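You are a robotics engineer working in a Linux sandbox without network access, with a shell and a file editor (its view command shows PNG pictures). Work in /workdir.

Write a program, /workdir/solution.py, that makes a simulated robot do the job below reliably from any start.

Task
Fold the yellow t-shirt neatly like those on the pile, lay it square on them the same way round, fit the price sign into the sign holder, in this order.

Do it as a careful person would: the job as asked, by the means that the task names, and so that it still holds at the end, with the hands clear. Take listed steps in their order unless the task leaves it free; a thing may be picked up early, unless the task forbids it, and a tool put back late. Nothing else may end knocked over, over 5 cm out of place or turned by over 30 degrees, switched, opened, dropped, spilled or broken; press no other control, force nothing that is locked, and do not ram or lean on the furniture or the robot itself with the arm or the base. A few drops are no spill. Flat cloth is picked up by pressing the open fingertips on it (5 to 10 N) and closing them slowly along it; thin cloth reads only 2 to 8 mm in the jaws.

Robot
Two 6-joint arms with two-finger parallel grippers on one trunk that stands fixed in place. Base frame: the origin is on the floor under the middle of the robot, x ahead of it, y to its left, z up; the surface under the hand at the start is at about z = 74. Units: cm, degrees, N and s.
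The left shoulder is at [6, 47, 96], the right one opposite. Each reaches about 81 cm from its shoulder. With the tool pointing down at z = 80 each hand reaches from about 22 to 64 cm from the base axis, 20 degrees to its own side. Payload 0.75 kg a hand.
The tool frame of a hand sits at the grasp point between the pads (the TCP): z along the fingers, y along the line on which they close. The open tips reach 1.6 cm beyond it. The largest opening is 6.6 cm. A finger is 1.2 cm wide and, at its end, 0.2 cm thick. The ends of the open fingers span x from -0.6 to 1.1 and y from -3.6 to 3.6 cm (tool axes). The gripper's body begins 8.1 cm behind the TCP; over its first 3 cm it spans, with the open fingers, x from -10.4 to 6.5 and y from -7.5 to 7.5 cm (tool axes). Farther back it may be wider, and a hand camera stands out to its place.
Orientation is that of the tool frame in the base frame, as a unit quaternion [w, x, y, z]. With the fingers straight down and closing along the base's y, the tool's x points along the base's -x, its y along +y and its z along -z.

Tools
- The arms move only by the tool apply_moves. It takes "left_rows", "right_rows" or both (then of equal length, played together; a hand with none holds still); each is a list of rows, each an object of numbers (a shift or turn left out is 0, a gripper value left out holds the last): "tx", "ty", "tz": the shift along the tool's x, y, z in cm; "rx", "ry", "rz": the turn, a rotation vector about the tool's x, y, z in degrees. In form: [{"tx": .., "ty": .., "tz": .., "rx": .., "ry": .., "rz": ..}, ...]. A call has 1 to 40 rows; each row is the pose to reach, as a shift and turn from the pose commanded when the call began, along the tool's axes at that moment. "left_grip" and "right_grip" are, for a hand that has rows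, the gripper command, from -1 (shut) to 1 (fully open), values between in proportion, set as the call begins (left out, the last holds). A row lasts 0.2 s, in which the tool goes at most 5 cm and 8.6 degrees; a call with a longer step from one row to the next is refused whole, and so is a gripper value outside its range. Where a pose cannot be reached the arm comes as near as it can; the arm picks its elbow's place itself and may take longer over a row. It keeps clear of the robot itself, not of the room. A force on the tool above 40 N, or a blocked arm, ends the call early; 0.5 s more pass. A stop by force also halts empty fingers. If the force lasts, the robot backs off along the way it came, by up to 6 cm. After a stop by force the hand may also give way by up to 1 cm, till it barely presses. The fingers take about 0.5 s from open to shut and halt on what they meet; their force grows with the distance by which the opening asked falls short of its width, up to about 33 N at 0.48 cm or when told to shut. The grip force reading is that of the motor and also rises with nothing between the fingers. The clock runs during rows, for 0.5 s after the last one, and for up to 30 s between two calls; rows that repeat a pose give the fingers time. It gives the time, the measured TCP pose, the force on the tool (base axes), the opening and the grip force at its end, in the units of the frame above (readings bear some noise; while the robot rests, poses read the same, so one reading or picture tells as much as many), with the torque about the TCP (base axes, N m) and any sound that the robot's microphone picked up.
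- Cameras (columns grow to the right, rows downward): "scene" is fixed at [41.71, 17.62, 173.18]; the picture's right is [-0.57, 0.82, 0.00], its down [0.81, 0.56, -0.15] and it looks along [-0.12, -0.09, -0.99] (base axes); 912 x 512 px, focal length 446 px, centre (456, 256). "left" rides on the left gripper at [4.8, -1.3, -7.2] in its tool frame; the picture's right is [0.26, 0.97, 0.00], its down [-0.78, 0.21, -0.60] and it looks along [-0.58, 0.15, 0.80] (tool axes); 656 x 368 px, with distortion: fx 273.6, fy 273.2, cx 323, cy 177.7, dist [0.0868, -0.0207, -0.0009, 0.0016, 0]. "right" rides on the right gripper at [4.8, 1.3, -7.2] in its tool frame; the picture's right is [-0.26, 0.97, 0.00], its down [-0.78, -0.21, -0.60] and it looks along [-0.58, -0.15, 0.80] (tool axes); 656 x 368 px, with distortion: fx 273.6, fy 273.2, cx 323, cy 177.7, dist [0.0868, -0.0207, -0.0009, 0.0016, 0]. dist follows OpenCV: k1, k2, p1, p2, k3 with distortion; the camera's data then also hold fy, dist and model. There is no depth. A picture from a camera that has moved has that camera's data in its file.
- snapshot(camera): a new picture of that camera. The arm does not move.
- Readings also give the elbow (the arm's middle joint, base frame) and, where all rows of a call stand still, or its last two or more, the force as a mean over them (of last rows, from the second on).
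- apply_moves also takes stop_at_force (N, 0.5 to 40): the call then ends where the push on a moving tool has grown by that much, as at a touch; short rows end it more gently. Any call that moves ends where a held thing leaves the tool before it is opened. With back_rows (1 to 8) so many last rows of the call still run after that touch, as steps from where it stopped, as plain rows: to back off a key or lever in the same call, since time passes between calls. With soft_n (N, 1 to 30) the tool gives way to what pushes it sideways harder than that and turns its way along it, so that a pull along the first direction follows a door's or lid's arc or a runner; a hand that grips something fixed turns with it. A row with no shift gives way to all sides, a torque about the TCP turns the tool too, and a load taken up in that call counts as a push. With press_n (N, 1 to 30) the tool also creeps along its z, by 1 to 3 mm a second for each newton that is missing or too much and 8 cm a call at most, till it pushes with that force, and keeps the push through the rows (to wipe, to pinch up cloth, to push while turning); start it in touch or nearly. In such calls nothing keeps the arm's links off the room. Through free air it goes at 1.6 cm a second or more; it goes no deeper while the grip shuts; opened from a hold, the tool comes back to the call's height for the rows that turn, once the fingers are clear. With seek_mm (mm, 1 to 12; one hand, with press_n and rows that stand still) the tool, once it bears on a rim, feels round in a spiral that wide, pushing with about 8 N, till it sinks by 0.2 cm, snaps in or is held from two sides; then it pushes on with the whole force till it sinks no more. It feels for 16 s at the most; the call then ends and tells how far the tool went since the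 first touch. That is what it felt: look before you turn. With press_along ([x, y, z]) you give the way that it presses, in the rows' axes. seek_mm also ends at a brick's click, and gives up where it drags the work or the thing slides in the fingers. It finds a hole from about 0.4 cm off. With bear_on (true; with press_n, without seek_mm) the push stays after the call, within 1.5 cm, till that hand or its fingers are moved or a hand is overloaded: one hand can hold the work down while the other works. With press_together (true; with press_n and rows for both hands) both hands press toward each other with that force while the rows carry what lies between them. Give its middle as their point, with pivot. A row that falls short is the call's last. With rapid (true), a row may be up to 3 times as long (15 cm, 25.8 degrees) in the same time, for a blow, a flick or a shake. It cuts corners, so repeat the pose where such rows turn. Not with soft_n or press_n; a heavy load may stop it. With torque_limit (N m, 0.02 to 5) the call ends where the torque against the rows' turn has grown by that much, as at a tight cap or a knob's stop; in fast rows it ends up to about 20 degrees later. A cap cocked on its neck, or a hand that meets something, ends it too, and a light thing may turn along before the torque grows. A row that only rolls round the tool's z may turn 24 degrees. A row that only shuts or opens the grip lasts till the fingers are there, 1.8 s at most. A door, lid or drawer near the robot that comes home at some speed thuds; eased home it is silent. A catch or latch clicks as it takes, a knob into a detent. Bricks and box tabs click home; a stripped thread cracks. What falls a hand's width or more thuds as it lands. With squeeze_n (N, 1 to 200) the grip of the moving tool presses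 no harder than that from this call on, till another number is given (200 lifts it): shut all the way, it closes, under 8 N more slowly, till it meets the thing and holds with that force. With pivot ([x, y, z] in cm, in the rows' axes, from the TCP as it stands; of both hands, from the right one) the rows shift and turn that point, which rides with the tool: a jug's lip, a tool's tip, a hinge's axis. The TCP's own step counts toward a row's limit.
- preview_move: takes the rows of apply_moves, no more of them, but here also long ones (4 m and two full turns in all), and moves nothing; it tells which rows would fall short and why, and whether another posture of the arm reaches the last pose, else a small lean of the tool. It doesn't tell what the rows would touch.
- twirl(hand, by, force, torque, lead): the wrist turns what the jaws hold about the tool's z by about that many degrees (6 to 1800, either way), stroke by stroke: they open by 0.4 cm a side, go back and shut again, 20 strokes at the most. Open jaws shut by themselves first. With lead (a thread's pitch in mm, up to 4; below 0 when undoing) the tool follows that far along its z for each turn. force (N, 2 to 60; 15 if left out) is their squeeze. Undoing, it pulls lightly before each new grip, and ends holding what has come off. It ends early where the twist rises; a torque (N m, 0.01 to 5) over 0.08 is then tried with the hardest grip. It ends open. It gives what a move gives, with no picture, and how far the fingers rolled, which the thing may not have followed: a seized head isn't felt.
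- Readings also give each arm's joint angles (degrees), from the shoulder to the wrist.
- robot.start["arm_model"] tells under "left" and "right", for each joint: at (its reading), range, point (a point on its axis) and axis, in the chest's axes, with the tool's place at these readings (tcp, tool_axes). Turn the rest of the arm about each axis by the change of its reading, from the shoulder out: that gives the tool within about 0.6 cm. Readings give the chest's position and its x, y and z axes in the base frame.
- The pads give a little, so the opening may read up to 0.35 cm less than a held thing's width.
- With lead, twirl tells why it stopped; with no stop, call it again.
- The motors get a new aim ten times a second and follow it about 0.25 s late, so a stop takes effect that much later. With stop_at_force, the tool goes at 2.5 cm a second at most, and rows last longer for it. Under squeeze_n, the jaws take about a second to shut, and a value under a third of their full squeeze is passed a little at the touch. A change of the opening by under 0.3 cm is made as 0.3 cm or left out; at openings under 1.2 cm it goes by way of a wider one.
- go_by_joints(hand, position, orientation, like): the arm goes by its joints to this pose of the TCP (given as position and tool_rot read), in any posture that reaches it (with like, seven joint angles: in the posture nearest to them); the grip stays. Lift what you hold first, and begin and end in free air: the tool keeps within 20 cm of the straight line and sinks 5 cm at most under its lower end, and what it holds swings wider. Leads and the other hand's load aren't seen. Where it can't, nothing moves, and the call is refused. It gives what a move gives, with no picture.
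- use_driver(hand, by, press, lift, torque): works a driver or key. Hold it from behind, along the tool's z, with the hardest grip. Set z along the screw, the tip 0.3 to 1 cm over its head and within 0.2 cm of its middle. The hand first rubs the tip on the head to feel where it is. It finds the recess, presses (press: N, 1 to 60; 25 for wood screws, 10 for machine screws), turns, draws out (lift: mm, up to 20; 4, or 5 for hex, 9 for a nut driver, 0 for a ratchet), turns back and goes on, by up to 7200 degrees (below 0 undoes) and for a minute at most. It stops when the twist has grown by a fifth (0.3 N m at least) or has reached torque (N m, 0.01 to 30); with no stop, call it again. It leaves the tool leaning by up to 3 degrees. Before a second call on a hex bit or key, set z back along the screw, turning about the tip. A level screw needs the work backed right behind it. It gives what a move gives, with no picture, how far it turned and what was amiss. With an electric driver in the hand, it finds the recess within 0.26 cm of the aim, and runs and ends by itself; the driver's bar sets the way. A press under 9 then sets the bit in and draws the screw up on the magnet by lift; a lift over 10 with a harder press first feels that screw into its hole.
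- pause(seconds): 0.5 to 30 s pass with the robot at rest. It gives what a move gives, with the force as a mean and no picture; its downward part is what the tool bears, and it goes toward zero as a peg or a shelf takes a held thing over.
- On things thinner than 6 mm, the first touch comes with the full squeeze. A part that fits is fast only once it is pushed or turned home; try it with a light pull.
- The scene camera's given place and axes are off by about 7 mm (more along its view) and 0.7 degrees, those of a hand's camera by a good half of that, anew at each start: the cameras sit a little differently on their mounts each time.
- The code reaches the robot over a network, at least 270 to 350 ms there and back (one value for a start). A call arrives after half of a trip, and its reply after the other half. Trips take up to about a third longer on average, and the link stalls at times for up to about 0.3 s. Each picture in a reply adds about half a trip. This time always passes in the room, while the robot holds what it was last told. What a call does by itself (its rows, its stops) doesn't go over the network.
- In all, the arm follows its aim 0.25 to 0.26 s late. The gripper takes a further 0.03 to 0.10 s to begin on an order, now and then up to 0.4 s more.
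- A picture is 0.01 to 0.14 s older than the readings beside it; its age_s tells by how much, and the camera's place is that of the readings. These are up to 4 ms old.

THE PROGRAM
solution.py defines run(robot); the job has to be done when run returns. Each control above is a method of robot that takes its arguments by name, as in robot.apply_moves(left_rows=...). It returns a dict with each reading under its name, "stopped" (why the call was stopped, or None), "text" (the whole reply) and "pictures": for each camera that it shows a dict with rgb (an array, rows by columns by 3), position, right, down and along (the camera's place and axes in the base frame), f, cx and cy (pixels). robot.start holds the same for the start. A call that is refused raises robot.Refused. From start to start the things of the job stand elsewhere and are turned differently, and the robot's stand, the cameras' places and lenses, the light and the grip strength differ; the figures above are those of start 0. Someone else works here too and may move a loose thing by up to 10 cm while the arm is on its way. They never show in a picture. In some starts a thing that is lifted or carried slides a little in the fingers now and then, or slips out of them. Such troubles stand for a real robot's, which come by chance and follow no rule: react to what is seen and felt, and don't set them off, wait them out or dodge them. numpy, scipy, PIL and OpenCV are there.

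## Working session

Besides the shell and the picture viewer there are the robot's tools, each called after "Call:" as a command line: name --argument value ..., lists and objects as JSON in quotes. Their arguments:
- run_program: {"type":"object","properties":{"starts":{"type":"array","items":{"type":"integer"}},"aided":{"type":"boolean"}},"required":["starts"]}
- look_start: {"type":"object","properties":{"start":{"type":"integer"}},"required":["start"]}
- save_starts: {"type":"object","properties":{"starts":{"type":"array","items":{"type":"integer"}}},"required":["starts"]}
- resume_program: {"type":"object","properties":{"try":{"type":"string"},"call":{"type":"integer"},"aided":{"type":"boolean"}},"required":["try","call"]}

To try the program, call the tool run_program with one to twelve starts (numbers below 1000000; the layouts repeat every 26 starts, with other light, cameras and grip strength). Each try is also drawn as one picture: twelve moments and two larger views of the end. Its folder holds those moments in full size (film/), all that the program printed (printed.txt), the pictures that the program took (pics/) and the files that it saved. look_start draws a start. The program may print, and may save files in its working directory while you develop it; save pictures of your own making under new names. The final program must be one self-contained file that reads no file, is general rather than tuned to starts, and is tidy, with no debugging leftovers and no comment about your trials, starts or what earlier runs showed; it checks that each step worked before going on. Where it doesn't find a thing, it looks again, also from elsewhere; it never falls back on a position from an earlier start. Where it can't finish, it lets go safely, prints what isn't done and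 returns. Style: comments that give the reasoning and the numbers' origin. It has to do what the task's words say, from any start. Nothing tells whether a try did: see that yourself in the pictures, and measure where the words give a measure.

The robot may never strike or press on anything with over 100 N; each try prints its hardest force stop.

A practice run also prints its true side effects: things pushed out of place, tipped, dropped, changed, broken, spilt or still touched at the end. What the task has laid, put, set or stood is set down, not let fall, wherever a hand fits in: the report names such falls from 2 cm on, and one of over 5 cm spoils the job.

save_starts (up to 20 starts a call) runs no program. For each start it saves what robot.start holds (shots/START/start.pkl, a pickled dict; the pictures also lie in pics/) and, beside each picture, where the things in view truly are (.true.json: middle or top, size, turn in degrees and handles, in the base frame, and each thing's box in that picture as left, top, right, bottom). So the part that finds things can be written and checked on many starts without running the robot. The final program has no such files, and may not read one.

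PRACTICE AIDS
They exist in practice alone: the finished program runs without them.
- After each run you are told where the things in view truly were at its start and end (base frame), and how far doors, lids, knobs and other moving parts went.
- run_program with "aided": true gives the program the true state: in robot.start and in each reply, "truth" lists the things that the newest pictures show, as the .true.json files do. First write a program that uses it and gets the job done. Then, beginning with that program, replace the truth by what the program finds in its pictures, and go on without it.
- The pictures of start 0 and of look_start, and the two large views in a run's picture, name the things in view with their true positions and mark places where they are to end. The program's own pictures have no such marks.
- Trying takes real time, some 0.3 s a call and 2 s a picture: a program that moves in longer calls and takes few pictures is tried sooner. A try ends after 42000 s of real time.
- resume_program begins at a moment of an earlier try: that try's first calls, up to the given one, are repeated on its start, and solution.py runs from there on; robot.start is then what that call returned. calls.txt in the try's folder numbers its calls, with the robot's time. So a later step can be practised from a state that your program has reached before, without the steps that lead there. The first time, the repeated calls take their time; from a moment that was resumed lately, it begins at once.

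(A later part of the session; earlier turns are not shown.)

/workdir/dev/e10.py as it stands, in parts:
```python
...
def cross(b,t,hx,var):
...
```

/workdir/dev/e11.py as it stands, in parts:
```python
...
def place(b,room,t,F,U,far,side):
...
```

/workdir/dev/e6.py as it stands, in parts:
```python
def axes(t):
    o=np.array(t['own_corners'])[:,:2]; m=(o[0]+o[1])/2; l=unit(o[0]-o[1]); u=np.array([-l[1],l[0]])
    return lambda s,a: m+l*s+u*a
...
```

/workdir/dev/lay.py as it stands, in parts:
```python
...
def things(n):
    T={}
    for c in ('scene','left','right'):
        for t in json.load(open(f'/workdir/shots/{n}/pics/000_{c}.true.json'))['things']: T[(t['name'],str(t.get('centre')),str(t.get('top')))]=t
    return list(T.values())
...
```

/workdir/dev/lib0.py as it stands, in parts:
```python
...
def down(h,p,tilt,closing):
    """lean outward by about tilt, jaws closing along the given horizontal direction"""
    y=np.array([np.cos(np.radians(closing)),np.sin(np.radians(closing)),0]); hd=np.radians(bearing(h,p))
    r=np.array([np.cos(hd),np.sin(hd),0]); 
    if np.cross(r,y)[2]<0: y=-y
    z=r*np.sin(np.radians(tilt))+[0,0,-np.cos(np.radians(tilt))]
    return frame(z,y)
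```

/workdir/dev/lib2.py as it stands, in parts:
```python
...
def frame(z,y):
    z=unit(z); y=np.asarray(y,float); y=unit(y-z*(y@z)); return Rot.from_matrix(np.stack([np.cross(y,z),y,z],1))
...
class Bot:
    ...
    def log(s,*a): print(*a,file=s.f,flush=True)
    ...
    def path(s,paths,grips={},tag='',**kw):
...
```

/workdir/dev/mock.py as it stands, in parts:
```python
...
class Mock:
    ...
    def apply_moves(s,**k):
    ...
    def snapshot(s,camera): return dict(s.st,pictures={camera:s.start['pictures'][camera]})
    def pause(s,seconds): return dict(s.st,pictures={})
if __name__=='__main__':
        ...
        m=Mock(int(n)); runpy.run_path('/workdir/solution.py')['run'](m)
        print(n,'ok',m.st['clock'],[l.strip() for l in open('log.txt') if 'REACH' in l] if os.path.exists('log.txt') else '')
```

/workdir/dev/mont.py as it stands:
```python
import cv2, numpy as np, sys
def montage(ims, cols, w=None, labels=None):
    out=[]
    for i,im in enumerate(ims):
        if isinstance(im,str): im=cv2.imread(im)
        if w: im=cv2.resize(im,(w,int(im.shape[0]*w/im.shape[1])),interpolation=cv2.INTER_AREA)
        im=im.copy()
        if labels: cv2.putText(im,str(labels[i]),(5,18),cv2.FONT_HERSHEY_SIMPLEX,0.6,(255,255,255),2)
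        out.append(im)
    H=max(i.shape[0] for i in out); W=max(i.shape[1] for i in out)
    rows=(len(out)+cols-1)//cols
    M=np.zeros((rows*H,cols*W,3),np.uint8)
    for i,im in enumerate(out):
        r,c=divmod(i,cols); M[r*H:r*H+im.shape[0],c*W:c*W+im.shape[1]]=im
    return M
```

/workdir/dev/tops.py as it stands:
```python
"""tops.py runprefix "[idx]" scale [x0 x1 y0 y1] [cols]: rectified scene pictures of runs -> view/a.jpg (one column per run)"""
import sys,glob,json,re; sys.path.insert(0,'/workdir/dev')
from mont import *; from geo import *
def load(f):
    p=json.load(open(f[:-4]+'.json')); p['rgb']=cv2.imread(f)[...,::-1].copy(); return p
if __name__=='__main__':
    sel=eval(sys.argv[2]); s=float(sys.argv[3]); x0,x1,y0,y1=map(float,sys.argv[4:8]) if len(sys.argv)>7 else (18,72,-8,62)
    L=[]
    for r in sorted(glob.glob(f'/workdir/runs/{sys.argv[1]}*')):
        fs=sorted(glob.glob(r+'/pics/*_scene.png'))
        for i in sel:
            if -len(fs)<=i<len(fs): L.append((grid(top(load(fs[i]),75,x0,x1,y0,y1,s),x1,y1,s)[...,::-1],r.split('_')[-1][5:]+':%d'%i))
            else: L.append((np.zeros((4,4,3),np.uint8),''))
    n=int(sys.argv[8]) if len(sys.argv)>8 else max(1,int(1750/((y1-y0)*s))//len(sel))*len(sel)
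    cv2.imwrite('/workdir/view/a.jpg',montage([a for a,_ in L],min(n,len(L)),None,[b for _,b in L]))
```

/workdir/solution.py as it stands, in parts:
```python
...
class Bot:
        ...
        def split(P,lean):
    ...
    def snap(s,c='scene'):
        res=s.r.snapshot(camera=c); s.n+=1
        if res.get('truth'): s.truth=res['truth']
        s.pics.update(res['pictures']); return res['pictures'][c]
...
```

View /workdir/view/a.jpg

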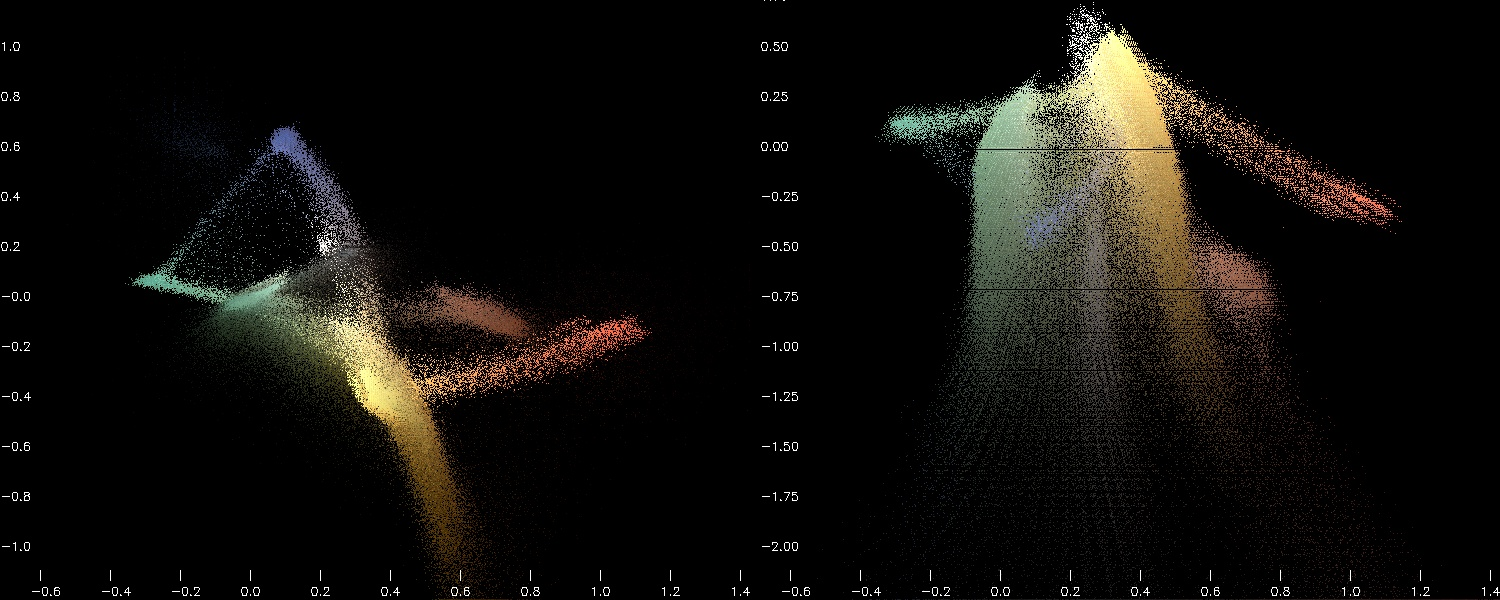

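```bash
mkdir -p /workdir/src; cd /workdir; cat > src/p1.py <<'E'
"""Fold the yellow t-shirt, lay it on the pile, then fit the price sign into its holder.

Units are cm, degrees and N, in the base frame. A "heading" is an angle about the vertical,
0 being straight ahead.
"""
import cv2
import numpy as np
from scipy import ndimage
from scipy.optimize import minimize
from scipy.spatial.transform import Rotation as Rot

TABLE = 74.0
HANDS = ("left", "right")
SHOULDER = {"left": np.array([6.0, 47.0, 96.0]), "right": np.array([6.0, -47.0, 96.0])}
UP = np.array([0.0, 0.0, 1.0])
TIP = 1.6                       # the fingertips' reach beyond the TCP

# Sizes of the things, as measured on them.
PILE_LONG, PILE_WIDE, PILE_TOP = 22.9, 18.9, 78.2
BODY_WIDE = 31.0                # the shirt from side seam to side seam
SIGN_WIDE, SIGN_THICK, SIGN_HIGH = 5.0, 1.2, 5.0
HOLDER_LONG, HOLDER_WIDE, HOLDER_TOP = 7.7, 3.9, 76.0
SLOT_LONG, SLOT_WIDE, SLOT_FLOOR = 5.3, 1.5, 74.6


class Trouble(Exception):
    """A step did not work; the message says what was seen or felt."""


# ---------------------------------------------------------------- geometry

def vec(*values):
    return np.array(values, float)


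def at(point, z):
    """The point moved to height z."""
    return vec(point[0], point[1], z)


def unit(v):
    return v / np.linalg.norm(v)


def way(heading):
    return vec(np.cos(np.radians(heading)), np.sin(np.radians(heading)), 0)


def heading_of(v):
    return np.degrees(np.arctan2(v[1], v[0]))


def wrap(angle):
    return (angle + 180) % 360 - 180


def nearest_turn(angle, target, period=180):
    """The angle, plus whole periods, that is nearest to the target."""
    return angle + period * round((target - angle) / period)


def ramp(x, zero, one):
    return np.clip((x - zero) / (one - zero), 0, 1)


class Place:
    """A point on the table with a heading: the frame in which a flat thing is described."""

    def __init__(self, origin, heading):
        self.origin, self.heading = at(origin, 0), float(heading)
        self.ahead, self.left = way(heading), way(heading + 90)

    def __call__(self, ahead, left=0.0, z=0.0):
        return self.origin + self.ahead * ahead + self.left * left + UP * z

    def to_base(self, points):
        return self.origin + points @ np.array([self.ahead, self.left, UP])

    def to_own(self, points):
        return (points - self.origin) @ np.array([self.ahead, self.left, UP]).T

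    def outside(self, points, long, wide):
        """How far points lie outside a rectangle about the origin; negative within it."""
        own = np.abs(self.to_own(points))
        return np.maximum(own[..., 0] - long / 2, own[..., 1] - wide / 2)

E
cat > src/p3.py <<'E'

# ---------------------------------------------------------------- pictures

class View:
    """A picture, sorted into the colours of the job, with the camera that took it."""

    def __init__(self, picture, shift=np.zeros(3), table_colour=None):
        self.position = np.array(picture["position"], float) + shift
        self.axes = np.array([picture["right"], picture["down"], picture["along"]], float)
        self.focal = vec(picture["f"], picture.get("fy", picture["f"]))
        self.centre = vec(picture["cx"], picture["cy"])
        self.dist = picture.get("dist")
        # Colour ratios are taken relative to the green table's, which cancels the camera's
        # colour cast and most of the shadows.
        rgb = cv2.GaussianBlur(picture["rgb"].astype(np.float32), (0, 0), 0.7)
        r, g, b = np.moveaxis(np.log(rgb + 4), -1, 0)
        ratios = np.stack([r - g, b - g, g], -1)
        greenish = (r - g < -0.1) & (b - g < -0.05) & (rgb[..., 1] > 50)
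        if greenish.mean() > 0.02:
            table_colour = np.median(ratios[greenish], axis=0)
        elif table_colour is None:
            table_colour = vec(-0.19, -0.25, np.log(120))
        red, blue, light = np.moveaxis(ratios - table_colour, -1, 0).astype(np.float32)
        # Clusters as (red, blue): table (0, 0), cloth (0.4, -0.4), holder (0.7, -0.05), sign and
        # robot (0.3, 0.2), the print's mountain (0.1, 0.6) and sun (1.05, -0.15).
        self.maps = {
            "table": ramp(red, 0.26, 0.10) * ramp(red, -0.26, -0.16) * ramp(blue, 0.20, 0.10),
            "cloth": ramp(red, 0.12, 0.30) * ramp(blue + 1.3 * np.maximum(red - 0.42, 0), -0.05, -0.25),
            "holder": ramp(red, 0.25, 0.55) * ramp(blue, -0.32, -0.20) * ramp(light, -0.15, -0.35),
            "dark": ramp(light, -0.30, -0.70) * ramp(blue + 0.5 * red, 0.05, 0.25) * ramp(red, 0.60, 0.45),
            "mountain": ramp(blue, 0.35, 0.50) * ramp(light, -1.0, -0.8),
            "sun": ramp(red, 0.75, 0.90) * ramp(light, -0.65, -0.50),
            "light": light,
        }

    def project(self, points):
        own = (points - self.position) @ self.axes.T
        xy = own[..., :2] / np.maximum(own[..., 2:], 1e-3)
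        if self.dist is not None:
            k1, k2, p1, p2, k3 = self.dist
            x, y = xy[..., 0], xy[..., 1]
            r2 = np.minimum(x * x + y * y, 3.0)       # the model folds back beyond the picture
            radial = 1 + k1 * r2 + k2 * r2 ** 2 + k3 * r2 ** 3
            xy = np.stack([x * radial + 2 * p1 * x * y + p2 * (r2 + 2 * x * x),
                           y * radial + p1 * (r2 + 2 * y * y) + 2 * p2 * x * y], -1)
        return xy * self.focal + self.centre

    def sample(self, colour, points):
        """How much the picture shows of a colour at these points; NaN where they are out of view."""
        uv = self.project(points)
        return ndimage.map_coordinates(self.maps[colour], [uv[..., 1], uv[..., 0]], order=1, cval=np.nan)

    def sees(self, points):
        return ~np.isnan(self.sample("table", points))


class Chart:
    """A grid over the ground that the arms can reach, to see pictures as from straight above."""
    STEP = 0.25
    XY = np.stack(np.meshgrid(np.arange(15, 95, STEP), np.arange(-50, 75, STEP), indexing="ij"), -1)

    @classmethod
    def of(cls, view, colour, z):
        return view.sample(colour, np.dstack([cls.XY, np.full(cls.XY.shape[:2], z)]))

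    @classmethod
    def blobs(cls, mask, least):
        """The connected parts of at least that area (cm2), each as its points, largest first."""
        labels, count = ndimage.label(mask)
        sizes = np.bincount(labels.ravel(), minlength=count + 1) * cls.STEP ** 2
        found = [k for k in np.argsort(-sizes) if k and sizes[k] >= least]
        return [np.pad(cls.XY[labels == k], ((0, 0), (0, 1))) for k in found]


class Outline:
    """The edge of an upright prism, to be matched against the edge of a colour in a picture.

    corners run counter-clockwise in the thing's own frame. A side that faces the camera ends in
    the picture at the thing's foot, any other at its top.
    """

    def __init__(self, corners, foot, top, colour, closed=True, spacing=0.5, hole=False):
        corners = np.array(corners, float)
        ends = np.roll(corners, -1, 0)
        points, normals = [], []
        for a, b in list(zip(corners, ends))[:None if closed else -1]:
            count = max(1, round(np.linalg.norm(b - a) / spacing))
            points += [[*(a + (b - a) * (i + 0.5) / count), 0] for i in range(count)]
            normals += [unit(vec(b[1] - a[1], a[0] - b[0], 0)) * (-1 if hole else 1)] * count
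        self.points, self.normals = np.array(points), np.array(normals)
        self.foot, self.top, self.colour = foot, top, colour

    def contrast(self, view, place, band):
        """Per edge point, the colour's share just inside minus just outside; NaN if unseen."""
        points = place.to_base(self.points)
        normals = place.to_base(self.normals) - place.origin
        facing = np.sum((view.position - points) * normals, -1) > 0
        points[:, 2] = np.where(facing, self.foot, self.top)
        steps = np.array([-1, -0.6, -0.2, 0.2, 0.6, 1])[:, None, None] * band
        shares = view.sample(self.colour, points + normals * steps)
        return shares[:3].mean(0) - shares[3:].mean(0)

    def fit(self, view, guesses, bands):
        """The place, near the best of the guesses, where the outline matches best."""
        def cost(x, band):
            return -np.nansum(self.contrast(view, Place(x, x[2]), band))

        size = np.linalg.norm(self.points, axis=1).mean()
        found = sorted(([*g.origin[:2], g.heading] for g in guesses), key=lambda x: cost(x, bands[0]))[:3]
        for band in bands:
            steps = np.vstack([np.zeros(3), np.diag([band, band, np.degrees(band / size)])])
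            fits = [minimize(cost, x, (band,), "Nelder-Mead",
                             options={"initial_simplex": x + steps, "xatol": 0.01, "fatol": 0.01}) for x in found]
            found = [min(fits, key=lambda fit: fit.fun).x]
        return Place(found[0], found[0][2])


def box(long, wide):
    return [(-long / 2, -wide / 2), (long / 2, -wide / 2), (long / 2, wide / 2), (-long / 2, wide / 2)]

E
cat > dev/v1.py <<'E'
import sys; sys.path.insert(0,'/workdir/dev')
from tops import load,montage; from lay import things
for f in ('p1','p3'): exec(open(f'/workdir/src/{f}.py').read())
import glob
pile=Outline(box(22.9,18.9),74.5,77.8,'cloth'); hol=Outline(box(7.7,3.9),74,76,'holder',spacing=.25)
P=[];Hs=[]
def own(p,pl,z,a,b,s):
    X,Y=np.meshgrid(np.arange(a,-a,-1/s),np.arange(b,-b,-1/s),indexing='ij'); v=View(p)
    uv=v.project(pl.to_base(np.stack([X,Y,X*0+z],-1))).astype(np.float32); return cv2.remap(p['rgb'],uv[...,0],uv[...,1],cv2.INTER_CUBIC).astype(float)
for n in range(46):
    p=load(f'/workdir/shots/{n}/pics/000_scene.png'); v=View(p); T=things(n); g=lambda s:[t for t in T if t['name']==s]
    h=g('sign holder')[0]['top']; pl=hol.fit(v,[Place(vec(*h)+vec(i,j,0),90) for i in range(-3,4) for j in range(-3,4)],(.8,.4)); q=np.nanmean(hol.contrast(v,pl,.4))
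    out='%2d holder %s %.1f q%.2f'%(n,np.round(pl.origin[:2]-h[:2],1),pl.heading-90,q)
    if q>.6: Hs.append(own(p,pl,76,6,4,30))
    if g('folded yellow t-shirt'):
        t=max(g('folded yellow t-shirt'),key=lambda t:t['centre'][2]); pp=pile.fit(v,[Place(t['centre'],t['yaw']+90)],(2,1,.5)); c=pile.contrast(v,pp,.5)
        out+=' pile %s %.1f q%.2f seen%.2f'%(np.round(pp.origin[:2]-t['centre'][:2],1),pp.heading-t['yaw']-90,np.nanmean(c),np.mean(~np.isnan(c)))
        if np.mean(c)>.55: P.append(own(p,pp,78.2,15,13,15))
    if n%3==0: print(out)
a=np.median(P,0).astype(np.uint8)[...,::-1].copy(); b=np.median(Hs,0).astype(np.uint8)[...,::-1].copy()
cv2.rectangle(a,(int((13-9.45)*15),int((15-11.45)*15)),(int((13+9.45)*15),int((15+11.45)*15)),(0,0,255)); cv2.rectangle(b,(int((4-1.95)*30),int((6-3.85)*30)),(int((4+1.95)*30),int((6+3.85)*30)),(255,255,255)); cv2.rectangle(b,(int((4-.75)*30),int((6-2.65)*30)),(int((4+.75)*30),int((6+2.65)*30)),(255,255,255))
print(len(P),len(Hs)); cv2.imwrite('/workdir/view/a.jpg',montage([a,b],2))
E
time python3 dev/v1.py
```

```text
 0 holder [-0.5  1.3] -0.2 q0.69 pile [-0.8  1.3] -0.7 q0.41 seen1.00
 3 holder [-0.4  0.5] 1.3 q0.61 pile [0.2 1. ] 0.8 q0.48 seen0.88
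 6 holder [1.3 1.3] 0.3 q0.79 pile [1.4 1.4] 0.6 q0.35 seen1.00
 9 holder [ 0.  -0.7] -0.7 q0.80 pile [ 0.  -0.8] -0.3 q0.57 seen0.55
12 holder [ 0.4 -1.3] -0.2 q0.74
15 holder [0.4 0. ] -0.6 q0.56
18 holder [-1.3 -0.6] 0.6 q0.81 pile [-1.3  0.3] -1.3 q0.54 seen0.64
21 holder [-0.1 -0. ] 0.4 q0.74 pile [-0.3  0.2] -0.1 q0.36 seen1.00
24 holder [-2.  -0.3] 0.2 q0.75 pile [-2.2  0. ] -5.0 q0.32 seen1.00
27 holder [ 0.1 -0.8] 1.1 q0.76 pile [ 0.4 -0.2] 0.9 q0.38 seen1.00
30 holder [ 1.6 -0.4] 0.9 q0.84
33 holder [-0.9 -0.7] -0.5 q0.79
36 holder [-0.4  0.8] -0.2 q0.68 pile [-0.6  0.8] 0.4 q0.37 seen1.00
39 holder [ 1.1 -0. ] 2.0 q0.74 pile [0.8 0.6] 1.0 q0.38 seen1.00
42 holder [-0.4 -0.6] -0.0 q0.74 pile [-2.5 -0.4] 1.9 q0.28 seen1.00
45 holder [-0.4  0.3] -0.8 q0.45 pile [-0.6  0.4] -0.5 q0.66 seen0.49
numpy/_core/fromnumeric.py:3860: RuntimeWarning: Mean of empty slice.
  return _methods._mean(a, axis=axis, dtype=dtype,
numpy/_core/_methods.py:144: RuntimeWarning: invalid value encountered in scalar divide
  ret = ret.dtype.type(ret / rcount)
/workdir/dev/v1.py:20: RuntimeWarning: invalid value encountered in cast
  a=np.median(P,0).astype(np.uint8)[...,::-1].copy(); b=np.median(Hs,0).astype(np.uint8)[...,::-1].copy()
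Traceback (most recent call last):
  File "/workdir/dev/v1.py", line 20, in <module>
    a=np.median(P,0).astype(np.uint8)[...,::-1].copy(); b=np.median(Hs,0).astype(np.uint8)[...,::-1].copy()
      ~~~~~~~~~~~~~~~~~~~~~~~~~~~~~~~^^^^^^^^^^
IndexError: invalid index to scalar variable.

real	0m6.050s
user	0m5.660s
sys	0m0.302s
```

View /workdir/view/a.jpg

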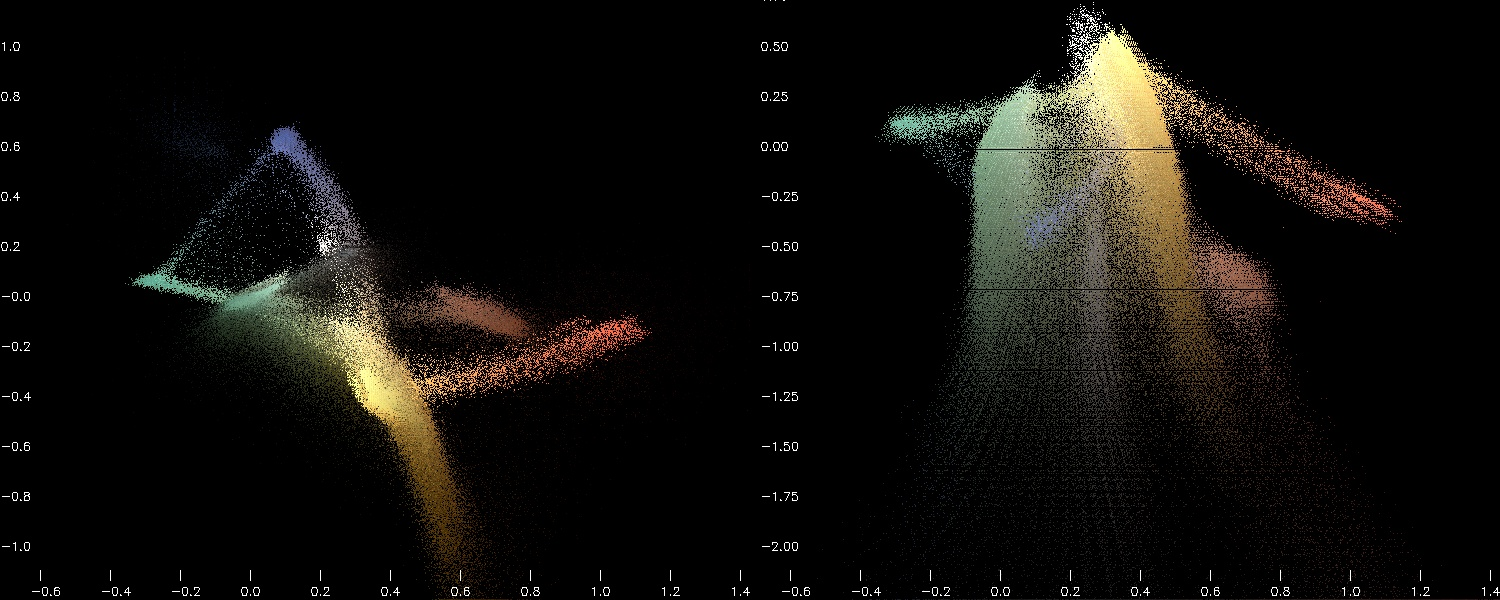

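```bash
cd /workdir; sed -i 's/np.mean(c)>.55/np.mean(c)>.33/; s/if n%3==0: print(out)/pass/' dev/v1.py; python3 dev/v1.py
```

```text
19 40
```

View /workdir/view/a.jpg

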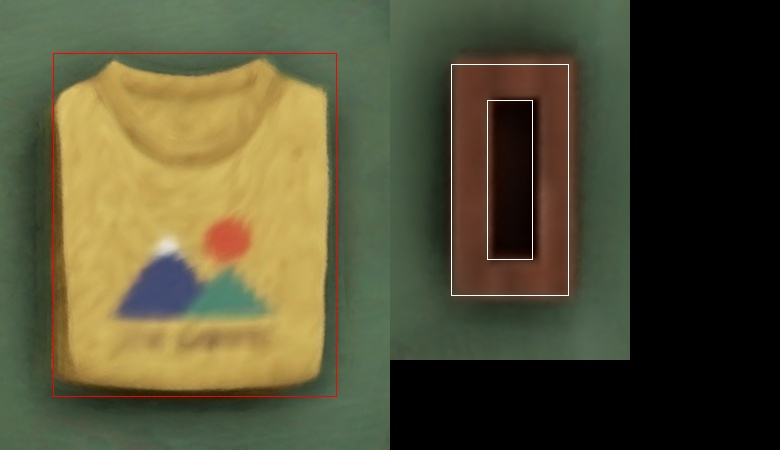

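```bash
cd /workdir; sed -i 's/HOLDER_LONG, HOLDER_WIDE, HOLDER_TOP = 7.7, 3.9, 76.0/HOLDER_LONG, HOLDER_WIDE, HOLDER_TOP = 8.1, 4.3, 76.0/' src/p1.py
cat > src/p2.py <<'E'

# ---------------------------------------------------------------- arms

UPPER_ARM, FOREARM, HAND = 30.59, 30.0, 20.0      # from the robot's arm model


def aim(heading, tilt=0.0):
    """The tool pointing down, then tipped toward the heading; its jaws close level, across it."""
    z = way(heading) * np.sin(np.radians(tilt)) - UP * np.cos(np.radians(tilt))
    y = way(heading + 90)
    return Rot.from_matrix(np.stack([np.cross(y, z), y, z], 1))


def bearing(hand, point):
    return heading_of(point - SHOULDER[hand])


def distance(hand, points):
    return np.linalg.norm((points - SHOULDER[hand])[..., :2], axis=-1)


def reach(z, tilt=None):
    """How far from its shoulder a hand gets at height z, with that tilt or else with the best.

    The shoulder's stop leaves the elbow 30.23 out and at z = 100.65 at the lowest.
    """
    if tilt is None:
        return 30.23 + np.sqrt(np.maximum((FOREARM + HAND) ** 2 - (z - 100.65) ** 2, 0))
    t = np.radians(tilt)
    return 30.23 + HAND * np.sin(t) + np.sqrt(np.maximum(FOREARM ** 2 - (z + HAND * np.cos(t) - 100.65) ** 2, 0))


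def posture(hand, point, turn):
    """For a pose of the tool: the reach to spare (cm) and the bend of the wrist (degrees)."""
    along = turn.apply(UP)
    wrist = point - HAND * along - SHOULDER[hand]
    out, span = np.hypot(*wrist[:2]), np.linalg.norm(wrist)
    rise = np.arctan2(wrist[2], out)
    straight = UPPER_ARM + FOREARM
    spare = straight - span if rise > np.radians(8.75) else FOREARM - np.hypot(out - 30.23, wrist[2] - 4.65)
    span = min(span, straight - 0.01)
    rise += np.arccos((UPPER_ARM ** 2 + span ** 2 - FOREARM ** 2) / (2 * UPPER_ARM * span))
    forearm = unit(wrist - UPPER_ARM * (unit(at(wrist, 0)) * np.cos(rise) + UP * np.sin(rise)))
    return spare, np.degrees(np.arccos(np.clip(forearm @ along, -1, 1)))


def leaned(hand, point, turn, spare=1.2, least=0.0):
    """The pose, with the tool tipped away from the shoulder just enough to reach the point."""
    axis, options = way(bearing(hand, point) - 90), []
    for lean in np.arange(least, 125, 1.5):
        option = Rot.from_rotvec(axis * lean, degrees=True) * turn
        room, bend = posture(hand, point, option)
        if bend < 114:                            # the wrist's stop is at 126
            if room >= spare:
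                return point, option
            options.append((room, lean, option))
    return point, max(options)[2]


def radial(hand, point, least=0.0):
    """The easiest pose at a point: the tool in the arm's own plane."""
    return leaned(hand, point, aim(bearing(hand, point)), least=least)


def between(a, b, share):
    return a[0] + (b[0] - a[0]) * share, a[1] * Rot.from_rotvec((a[1].inv() * b[1]).as_rotvec() * share)


class Arms:
    """Moves the hands through poses (point, rotation) given in the base frame."""

    def __init__(self, robot):
        self.robot, self.reply = robot, robot.start
        self.aimed = {hand: self.pose(hand) for hand in HANDS}

    def pose(self, hand):
        w, x, y, z = self.reply[hand + "_tool_rot"]
        return np.array(self.reply[hand + "_position"], float), Rot.from_quat([x, y, z, w])

    def lag(self, hand):
        """Where the hand is, less where it is told to be: the soft joints trail and sag."""
        return self.pose(hand)[0] - self.aimed[hand][0]

    def opening(self, hand):
        return self.reply[hand + "_opening"]

    def play(self, rows, jaws=None, **options):
        """One row for each pose, jaws being openings in cm. True if all rows ran to their end."""
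        for first in range(0, len(next(iter(rows.values()))), 40):
            call = {hand + "_grip": float(np.clip(width / 3.3 - 1, -1, 1)) for hand, width in (jaws or {}).items()}
            for hand, poses in rows.items():
                origin, back = self.aimed[hand][0], self.aimed[hand][1].inv()
                steps = [[*back.apply(point - origin), *(back * turn).as_rotvec(degrees=True)]
                         for point, turn in poses[first:first + 40]]
                call[hand + "_rows"] = [dict(zip(("tx", "ty", "tz", "rx", "ry", "rz"), np.round(step, 3).tolist()))
                                        for step in steps]
            self.reply = self.robot.apply_moves(**call, **options)
            cut = bool(self.reply["stopped"]) or "out of reach" in self.reply["text"]
            for hand, poses in rows.items():
                self.aimed[hand] = poses[first:first + 40][-1]
            self.note(rows)  #DEV
            for hand in rows:
                if cut or "press_n" in options:
                    self.aimed[hand] = self.pose(hand)
            if cut:
                return False
        return True

    def cut_up(self, routes, step, keep_in_reach):
        rows = {hand: [] for hand in routes}
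        last = dict(self.aimed)
        for goals in zip(*routes.values()):
            goals = dict(zip(routes, goals))
            # A row may turn by 8.6 degrees at most.
            count = max(max(np.linalg.norm(point - last[hand][0]) / step,
                            np.degrees((last[hand][1].inv() * turn).magnitude()) / 8.3)
                        for hand, (point, turn) in goals.items())
            count = max(1, int(np.ceil(count - 1e-6)))
            for hand, goal in goals.items():
                for i in range(1, count):
                    pose = between(last[hand], goal, i / count)
                    short = keep_in_reach and posture(hand, *pose)[0] < 0.8
                    rows[hand].append(leaned(hand, *pose, spare=0.8) if short else pose)
                rows[hand].append(goal)
            last.update(goals)
        return rows

    def move(self, routes, jaws=None, step=4.8, hold=0, **options):
        """Take each hand along its list of poses, in rows of that step, then hold for some rows."""
        rows = self.cut_up(self.cut_up(routes, step, True), step, False)
        return self.play({hand: poses + poses[-1:] * hold for hand, poses in rows.items()}, jaws, **options)

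    def go(self, hand, *poses, jaws=None, **options):
        return self.move({hand: poses}, None if jaws is None else {hand: jaws}, **options)

    def set_jaws(self, jaws, **options):
        return self.play({hand: [self.aimed[hand]] for hand in jaws}, jaws, **options)

    def pressing(self, hand, force):
        """The options for a call that presses straight down."""
        return {"press_n": force, "press_along": self.aimed[hand][1].inv().apply(-UP).tolist()}

    def jump(self, hand, pose, bend=90):
        """Go by the joints, elbow up and forearm unrolled; this also frees a locked, straight arm."""
        x, y, z, w = pose[1].as_quat().tolist()
        waist = bearing(hand, pose[0]) * (1 if hand == "right" else -1)
        self.reply = self.robot.go_by_joints(hand=hand, position=pose[0].tolist(), orientation=[w, x, y, z],
                                             like=[float(waist), 0, 0, 90, 0, bend, 0])
        self.aimed[hand] = self.pose(hand) if self.reply["stopped"] else pose
        self.note([hand])  #DEV

    def park(self, hands=HANDS):
        """Lift the hands and swing them out to the sides, out of the scene camera's view."""
        lifts = {hand: [leaned(hand, at(self.aimed[hand][0], max(self.aimed[hand][0][2], 96)), self.aimed[hand][1])]
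                 for hand in hands if self.pose(hand)[0][2] < 95}
        if lifts:
            self.move(lifts)
        for hand in hands:
            self.jump(hand, radial(hand, SHOULDER[hand] + way(30 if hand == "left" else -30) * 30 + UP * 14))

    def approach(self, hand, pose):
        """Come from the parking place to a pose well above the table."""
        self.jump(hand, pose, posture(hand, *pose)[1])

E
cat > src/dev.py <<'E'

import time, pickle, sys
_F=open('log.txt','w'); _T0=time.time(); _N=[0]
def log(*a): print(*[np.round(x,2) if isinstance(x,(np.ndarray,float)) else x for x in a],file=_F,flush=True)
Place.__repr__=lambda s:'(%.1f %.1f h%.1f)'%(s.origin[0],s.origin[1],s.heading)
def _note(s,hands):
    L=s.reply; f=sys._getframe(1)
    while isinstance(f.f_locals.get('self'),Arms) and f.f_code.co_name not in('park',): f=f.f_back
    extra=[l[:150] for l in L['text'].split('\n') if l and not l.startswith(('clock','left_','right_','chest','stops so far')) and 'joints allow' not in l]
    log(f"[{_N[0]} {f.f_code.co_name} t={L['clock']} w={time.time()-_T0:.0f}]",' | '.join(f"{h[0]} {np.round(L[h+'_position'],1)} e{np.round(s.lag(h),1)} F{np.round(L[h+'_ft_force']).astype(int)} o{L[h+'_opening']} g{L[h+'_grip_force']} q{np.round(L[h+'_joint angles'][3:]).astype(int)}" for h in hands),extra or '')
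Arms.note=_note
TRUTH={}
class Spy:
    def __init__(s,r): s.r=r; s.start=r.start; s.Refused=r.Refused; s.keep(r.start); s.saved=[]
    def keep(s,res):
        T={}
        for t in res.get('truth') or []: T.setdefault(t['name'],[]).append(t)
        TRUTH.update(T); return T
    def __getattr__(s,k):
        def f(**a):
            res=getattr(s.r,k)(**a); _N[0]+=1
            if k=='snapshot':
                T=s.keep(res); s.saved.append({'n':_N[0],'camera':a['camera'],'truth':T,**{q:v for q,v in res.items() if q not in('pictures','truth','text')}}); pickle.dump(s.saved,open('snaps.pkl','wb'))
                log('  snap',_N[0],a['camera'],*([('own',t['own_corners'],t['neck'],t['top_z']) for t in T.get('yellow t-shirt',[])] if a['camera']=='scene' else [(t['centre'],t['yaw'],t['tilt']) for t in T.get('price sign',[])]),*[(t['centre'][:2],t['yaw']+90) for t in T.get('folded yellow t-shirt',[])])
            return res
        return f
def run(robot):
    try: main(Spy(robot))
    except Exception as e:
        import traceback; log(traceback.format_exc()); print('EXC',repr(e)[:200])
E
python3 - <<'E'
s=open('/workdir/src/p3.py').read()
i=s.index('class Outline:')
s=s[:i]+'''class Outline:
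    """The edge of an upright prism, to be matched against the edge of a colour in a picture.

    corners run counter-clockwise in the thing's own frame. A side that faces the camera ends in
    the picture at the thing's foot, any other at its top.
    """

    def __init__(self, colour, corners, foot, top, closed=True, spacing=0.5):
        corners = np.array(corners, float)
        points, normals = [], []
        for a, b in list(zip(corners, np.roll(corners, -1, 0)))[:None if closed else -1]:
            count = max(1, round(np.linalg.norm(b - a) / spacing))
            points += [[*(a + (b - a) * (i + 0.5) / count), 0] for i in range(count)]
            normals += [unit(vec(b[1] - a[1], a[0] - b[0], 0))] * count
        self.colour, self.foot, self.top = colour, foot, top
        self.points, self.normals = np.array(points), np.array(normals)

    def contrast(self, view, place, band):
        """Per edge point, the colour's share just inside minus just outside; NaN if unseen."""
        points = place.to_base(self.points)
        normals = place.to_base(self.normals) - place.origin
        facing = np.sum((view.position - points) * normals, -1) > 0
        points[:, 2] = np.where(facing, self.foot, self.top)
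        steps = np.array([-1, -0.6, -0.2, 0.2, 0.6, 1])[:, None, None] * band
        shares = view.sample(self.colour, points + normals * steps)
        return shares[:3].mean(0) - shares[3:].mean(0)

    def match(self, view, place, band):
        """The share of the edge that is in view, and its mean contrast there."""
        contrast = self.contrast(view, place, band)
        seen = ~np.isnan(contrast)
        return seen.mean(), contrast[seen].mean() if seen.any() else 0.0


def descend(cost, start, steps):
    start = np.array(start, float)
    simplex = np.vstack([start, start + np.diag(steps)])
    return minimize(cost, start, method="Nelder-Mead",
                    options={"initial_simplex": simplex, "xatol": 0.01, "fatol": 0.01})


def fit(view, outlines, guesses, bands):
    """The place, near one of the guesses, where the outlines match best; bands narrow in turn."""
    def cost(x, band):
        return -sum(np.nansum(outline.contrast(view, Place(x, x[2]), band)) for outline in outlines)

    size = np.linalg.norm(outlines[0].points, axis=1).mean()
    found = sorted(([*guess.origin[:2], guess.heading] for guess in guesses), key=lambda x: cost(x, bands[0]))[:4]
    for band in bands:
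        fits = [descend(lambda x: cost(x, band), x, [band, band, np.degrees(band / size)]) for x in found]
        found = [min(fits, key=lambda result: result.fun).x]
    return Place(found[0], found[0][2])


def box(long, wide):
    return [(-long / 2, -wide / 2), (long / 2, -wide / 2), (long / 2, wide / 2), (-long / 2, wide / 2)]


def mirrored(right_half):
    return right_half + [(ahead, -left) for ahead, left in right_half[::-1]]


def print_outlines(neck, z):
    """The sun and the blue mountain on the chest, for a shirt with its neck points that far ahead."""
    sun = [(neck - 12 + 1.5 * np.cos(a), -2.35 + 1.5 * np.sin(a)) for a in np.arange(12) * np.pi / 6]
    mountain = [(neck - 17.2, 0.3), (neck - 15.3, -0.6), (neck - 13, 1.0), (neck - 13, 2.4), (neck - 17.2, 5.2)]
    return [Outline("sun", sun, z, z), Outline("mountain", mountain, z, z)]


# A folded shirt from above, about the middle of its box, collar ahead.
FOLDED = mirrored([(-11, -4), (-10.3, -8.4), (0, -8.9), (8.8, -9), (9.6, -6.9), (11, -5.1), (9.9, -2)])
PILE_LOOK = [Outline("cloth", FOLDED, TABLE + 1, PILE_TOP - 0.3), *print_outlines(11, PILE_TOP)]
HOLDER_LOOK = [Outline("holder", box(HOLDER_LONG, HOLDER_WIDE), TABLE + 0.5, HOLDER_TOP, spacing=0.25)]
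SIGN_LOOK = [Outline("dark", box(SIGN_WIDE, SIGN_THICK), TABLE, TABLE + SIGN_HIGH, spacing=0.2)]

'''
open('/workdir/src/p3.py','w').write(s)
E
cat > dev/e14.py <<'E'
def tip(h,p,lo=20):
    q=np.array(p,float)
    for _ in range(3):
        _,R=radial(h,q,lo); q=p-TIP*R.apply(UP)
    return q,R
def main(robot):
    b=Arms(robot); snap=lambda c:robot.snapshot(camera=c)['pictures'][c]
    b.park(); v=View(snap('scene'))
    sg=TRUTH['price sign'][0]; H=vec(*TRUTH['sign holder'][0]['top']); h='right'
    def pile(g):
        v=View(snap('scene')); p=fit(v,PILE_LOOK,[Place(g.origin+vec(i,j,0),g.heading+k) for i in(-3,0,3) for j in (-3,0,3) for k in (-12,0,12)],(2,1,.5)); log('PILE',p,PILE_LOOK[0].match(v,p,.5)); return p
    hp=fit(v,HOLDER_LOOK,[Place(H+vec(i,j,0),90) for i in range(-3,4) for j in range(-3,4)],(.8,.4)); off=at(H,0)-hp.origin; log('off',off)
    P=fit(v,PILE_LOOK,[Place(vec(i,j,0),k) for i in range(48,72,2) for j in range(-22,14,2) for k in range(-30,31,10)],(2,1,.5)); log('PILE',P,PILE_LOOK[0].match(v,P,.5))
    # calibration poses
    for i,(pl,pr,t) in enumerate([(vec(6,27,10),vec(6,8,10),60),(vec(18,22,12),vec(14,-2,10),60),(vec(4,20,8),vec(3,-1,10),45)]):
        W={'left':at(H,74)+pl,'right':at(H,74)+pr}
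        if i==0:
            for k in HANDS: b.approach(k,radial(k,at(W[k],98),40))
        b.move({k:[radial(k,W[k],t)] for k in HANDS},{k:0 for k in HANDS},hold=2); snap('scene')
    b.park(['left'])
    c=vec(*sg['centre']); hd=nearest_turn(sg['yaw'],bearing(h,c)+20)
    tilt=next(t for t in range(0,45,5) if posture(h,at(H,84),aim(90,t))[0]>1); R=aim(hd,tilt); log('tilt',tilt,hd)
    def settle(p,R,n=3):
        b.go(h,(p,R),step=2)
        for _ in range(n):
            e=p-b.pose(h)[0]
            if np.linalg.norm(e)<.12: break
            b.go(h,(b.aimed[h][0]+e*.8,R),hold=1)
    b.go(h,radial(h,at(b.aimed[h][0],92),20),leaned(h,at(c,92),R),jaws=4)
    settle(at(c,83)-way(hd)*2,R); snap(h)
    settle(at(c,81.5),R); snap(h)
    settle(at(c,78.6),R); snap(h); b.set_jaws({h:0},squeeze_n=15); z0=b.pose(h)[0][2]
    G=aim(90,tilt)
    b.go(h,(at(c,85),R),(at(H,85),G))
    for d in (vec(-3.5,-1.5,0),vec(3.5,-1.5,0),vec(0,-3,0)): settle(at(H,z0+4)+d,G,1); snap(h)
    s=TRUTH['price sign'][0]; G=Rot.from_euler('z',90-nearest_turn(s['yaw'],90),degrees=True)*G
    settle(at(H,z0+3),G); snap(h); s=TRUTH['price sign'][0]
    settle(b.pose(h)[0]+at(H,79.1)-vec(*s['centre'])+vec(.2,.2,0),G); snap(h)
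    b.play({h:[b.aimed[h]]*10},seek_mm=6,**b.pressing(h,8)); snap(h); log('seated?',b.pose(h)[0][2]-z0)
    b.set_jaws({h:3},squeeze_n=200); b.go(h,(b.aimed[h][0]+UP*5,G)); snap(h); b.park([h]); snap('scene')
    def squeeze(P0,P1,s,together):
        def pos(f,w,z):
            Q=Place(P0.origin+(P1.origin-P0.origin)*f+off,P0.heading+(P1.heading-P0.heading)*f)
            return {h:tip(h,Q(s,k*w,z)) for h,k in (('left',1),('right',-1))}
        J=lambda *L:{h:[x[h] for x in L] for h in HANDS}
        for k in HANDS: b.approach(k,radial(k,at(pos(0,13,90)[k][0],96),20))
        b.move(J(pos(0,12,88),pos(0,12,77.5)),{h:0 for h in HANDS})
        e={h:b.lag(h) for h in HANDS}
        E=lambda W:{h:[(p-e[h]*UP,R) for p,R in w] for h,w in W.items()}
        b.move(E(J(pos(0,12,75.3))),step=1.2)
        kw=dict(press_n=5,press_together=True) if together else {}
        w=9.6 if together else 8.2
        b.move(E(J(pos(0,w,75.3))),step=.8)
        if together: b.play({h:[b.aimed[h]]*6 for h in HANDS},**kw)
        snap('scene')
        b.move(E(J(*[pos(f,w,75.3) for f in np.arange(1,9)/8])),step=1.2,**kw); snap('right')
        b.move(E(J(pos(1,12,75.5),pos(1,13,85))),step=2); b.park()
    s=-7 if P.origin[1]>-10 else -9
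    P1=Place(P.origin+vec(-3,0,0),P.heading-25); log('WANT',P1); squeeze(P,P1,s,True); P1=pile(P1)
    squeeze(P1,P,s,False); P2=pile(P)
    h='left' if P.origin[1]>0 else 'right'; c=P2(-4,0,78.2)+off
    b.approach(h,radial(h,at(c,96))); b.go(h,tip(h,c+UP*1.5))
    b.play({h:[b.aimed[h]]*8},**b.pressing(h,5))
    b.go(h,(b.aimed[h][0]-vec(3,0,0),b.aimed[h][1]),step=.6,**b.pressing(h,5)); b.go(h,leaned(h,b.aimed[h][0]+UP*8,b.aimed[h][1])); snap(h); b.park([h]); pile(P2)
E
python3 - <<'E'
s=open('/workdir/dev/mock.py').read()
s=s.replace("    def pause(","""    def go_by_joints(s,hand,position,orientation,like):
        s.st=dict(s.st); s.st[hand+'_position']=position; s.st[hand+'_tool_rot']=orientation; return dict(s.st,pictures={})
    def pause(""")
s=s.replace("if 'REACH' in l","if 'REACH' in l or 'Error' in l")
open('/workdir/dev/mock.py','w').write(s)
s=open('/workdir/src/dev.py').read()
s=s.replace("Arms.note=_note","""Arms.note=_note
_play=Arms.play
def play(self,rows,*a,**k):
    for h,p in rows.items():
        m=min(posture(h,*q)[0] for q in p)
        if m<0: log('   REACH',_N[0]+1,h,round(m,1))
    return _play(self,rows,*a,**k)
Arms.play=play""")
open('/workdir/src/dev.py','w').write(s)
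E
cat src/p1.py src/p2.py src/p3.py src/dev.py dev/e14.py > solution.py; timeout 200 python3 dev/mock.py 18 17 2 4 12 23; grep PILE /tmp/mock/log.txt
```

```text
18 ok 68.1 ['REACH 31 right -5.3', 'REACH 33 right -5.3', 'REACH 35 right -5.3', 'REACH 36 right -6.0', 'REACH 38 right -3.6']
17 ok 65.3 []
2 ok 65.7 []
4 ok 69.1 ['REACH 31 right -9.0', 'REACH 33 right -9.0', 'REACH 35 right -9.0', 'REACH 36 right -9.6', 'REACH 38 right -7.3']
12 ok 65.9 []
23 ok 65.9 []
PILE (66.8 -10.7 h8.4) (np.float64(1.0), np.float32(0.43520647))
PILE (66.8 -10.7 h8.4) (np.float64(1.0), np.float32(0.43525892))
PILE (66.8 -10.7 h8.4) (np.float64(1.0), np.float32(0.4352161))
PILE (66.8 -10.7 h8.4) (np.float64(1.0), np.float32(0.43535644))
```

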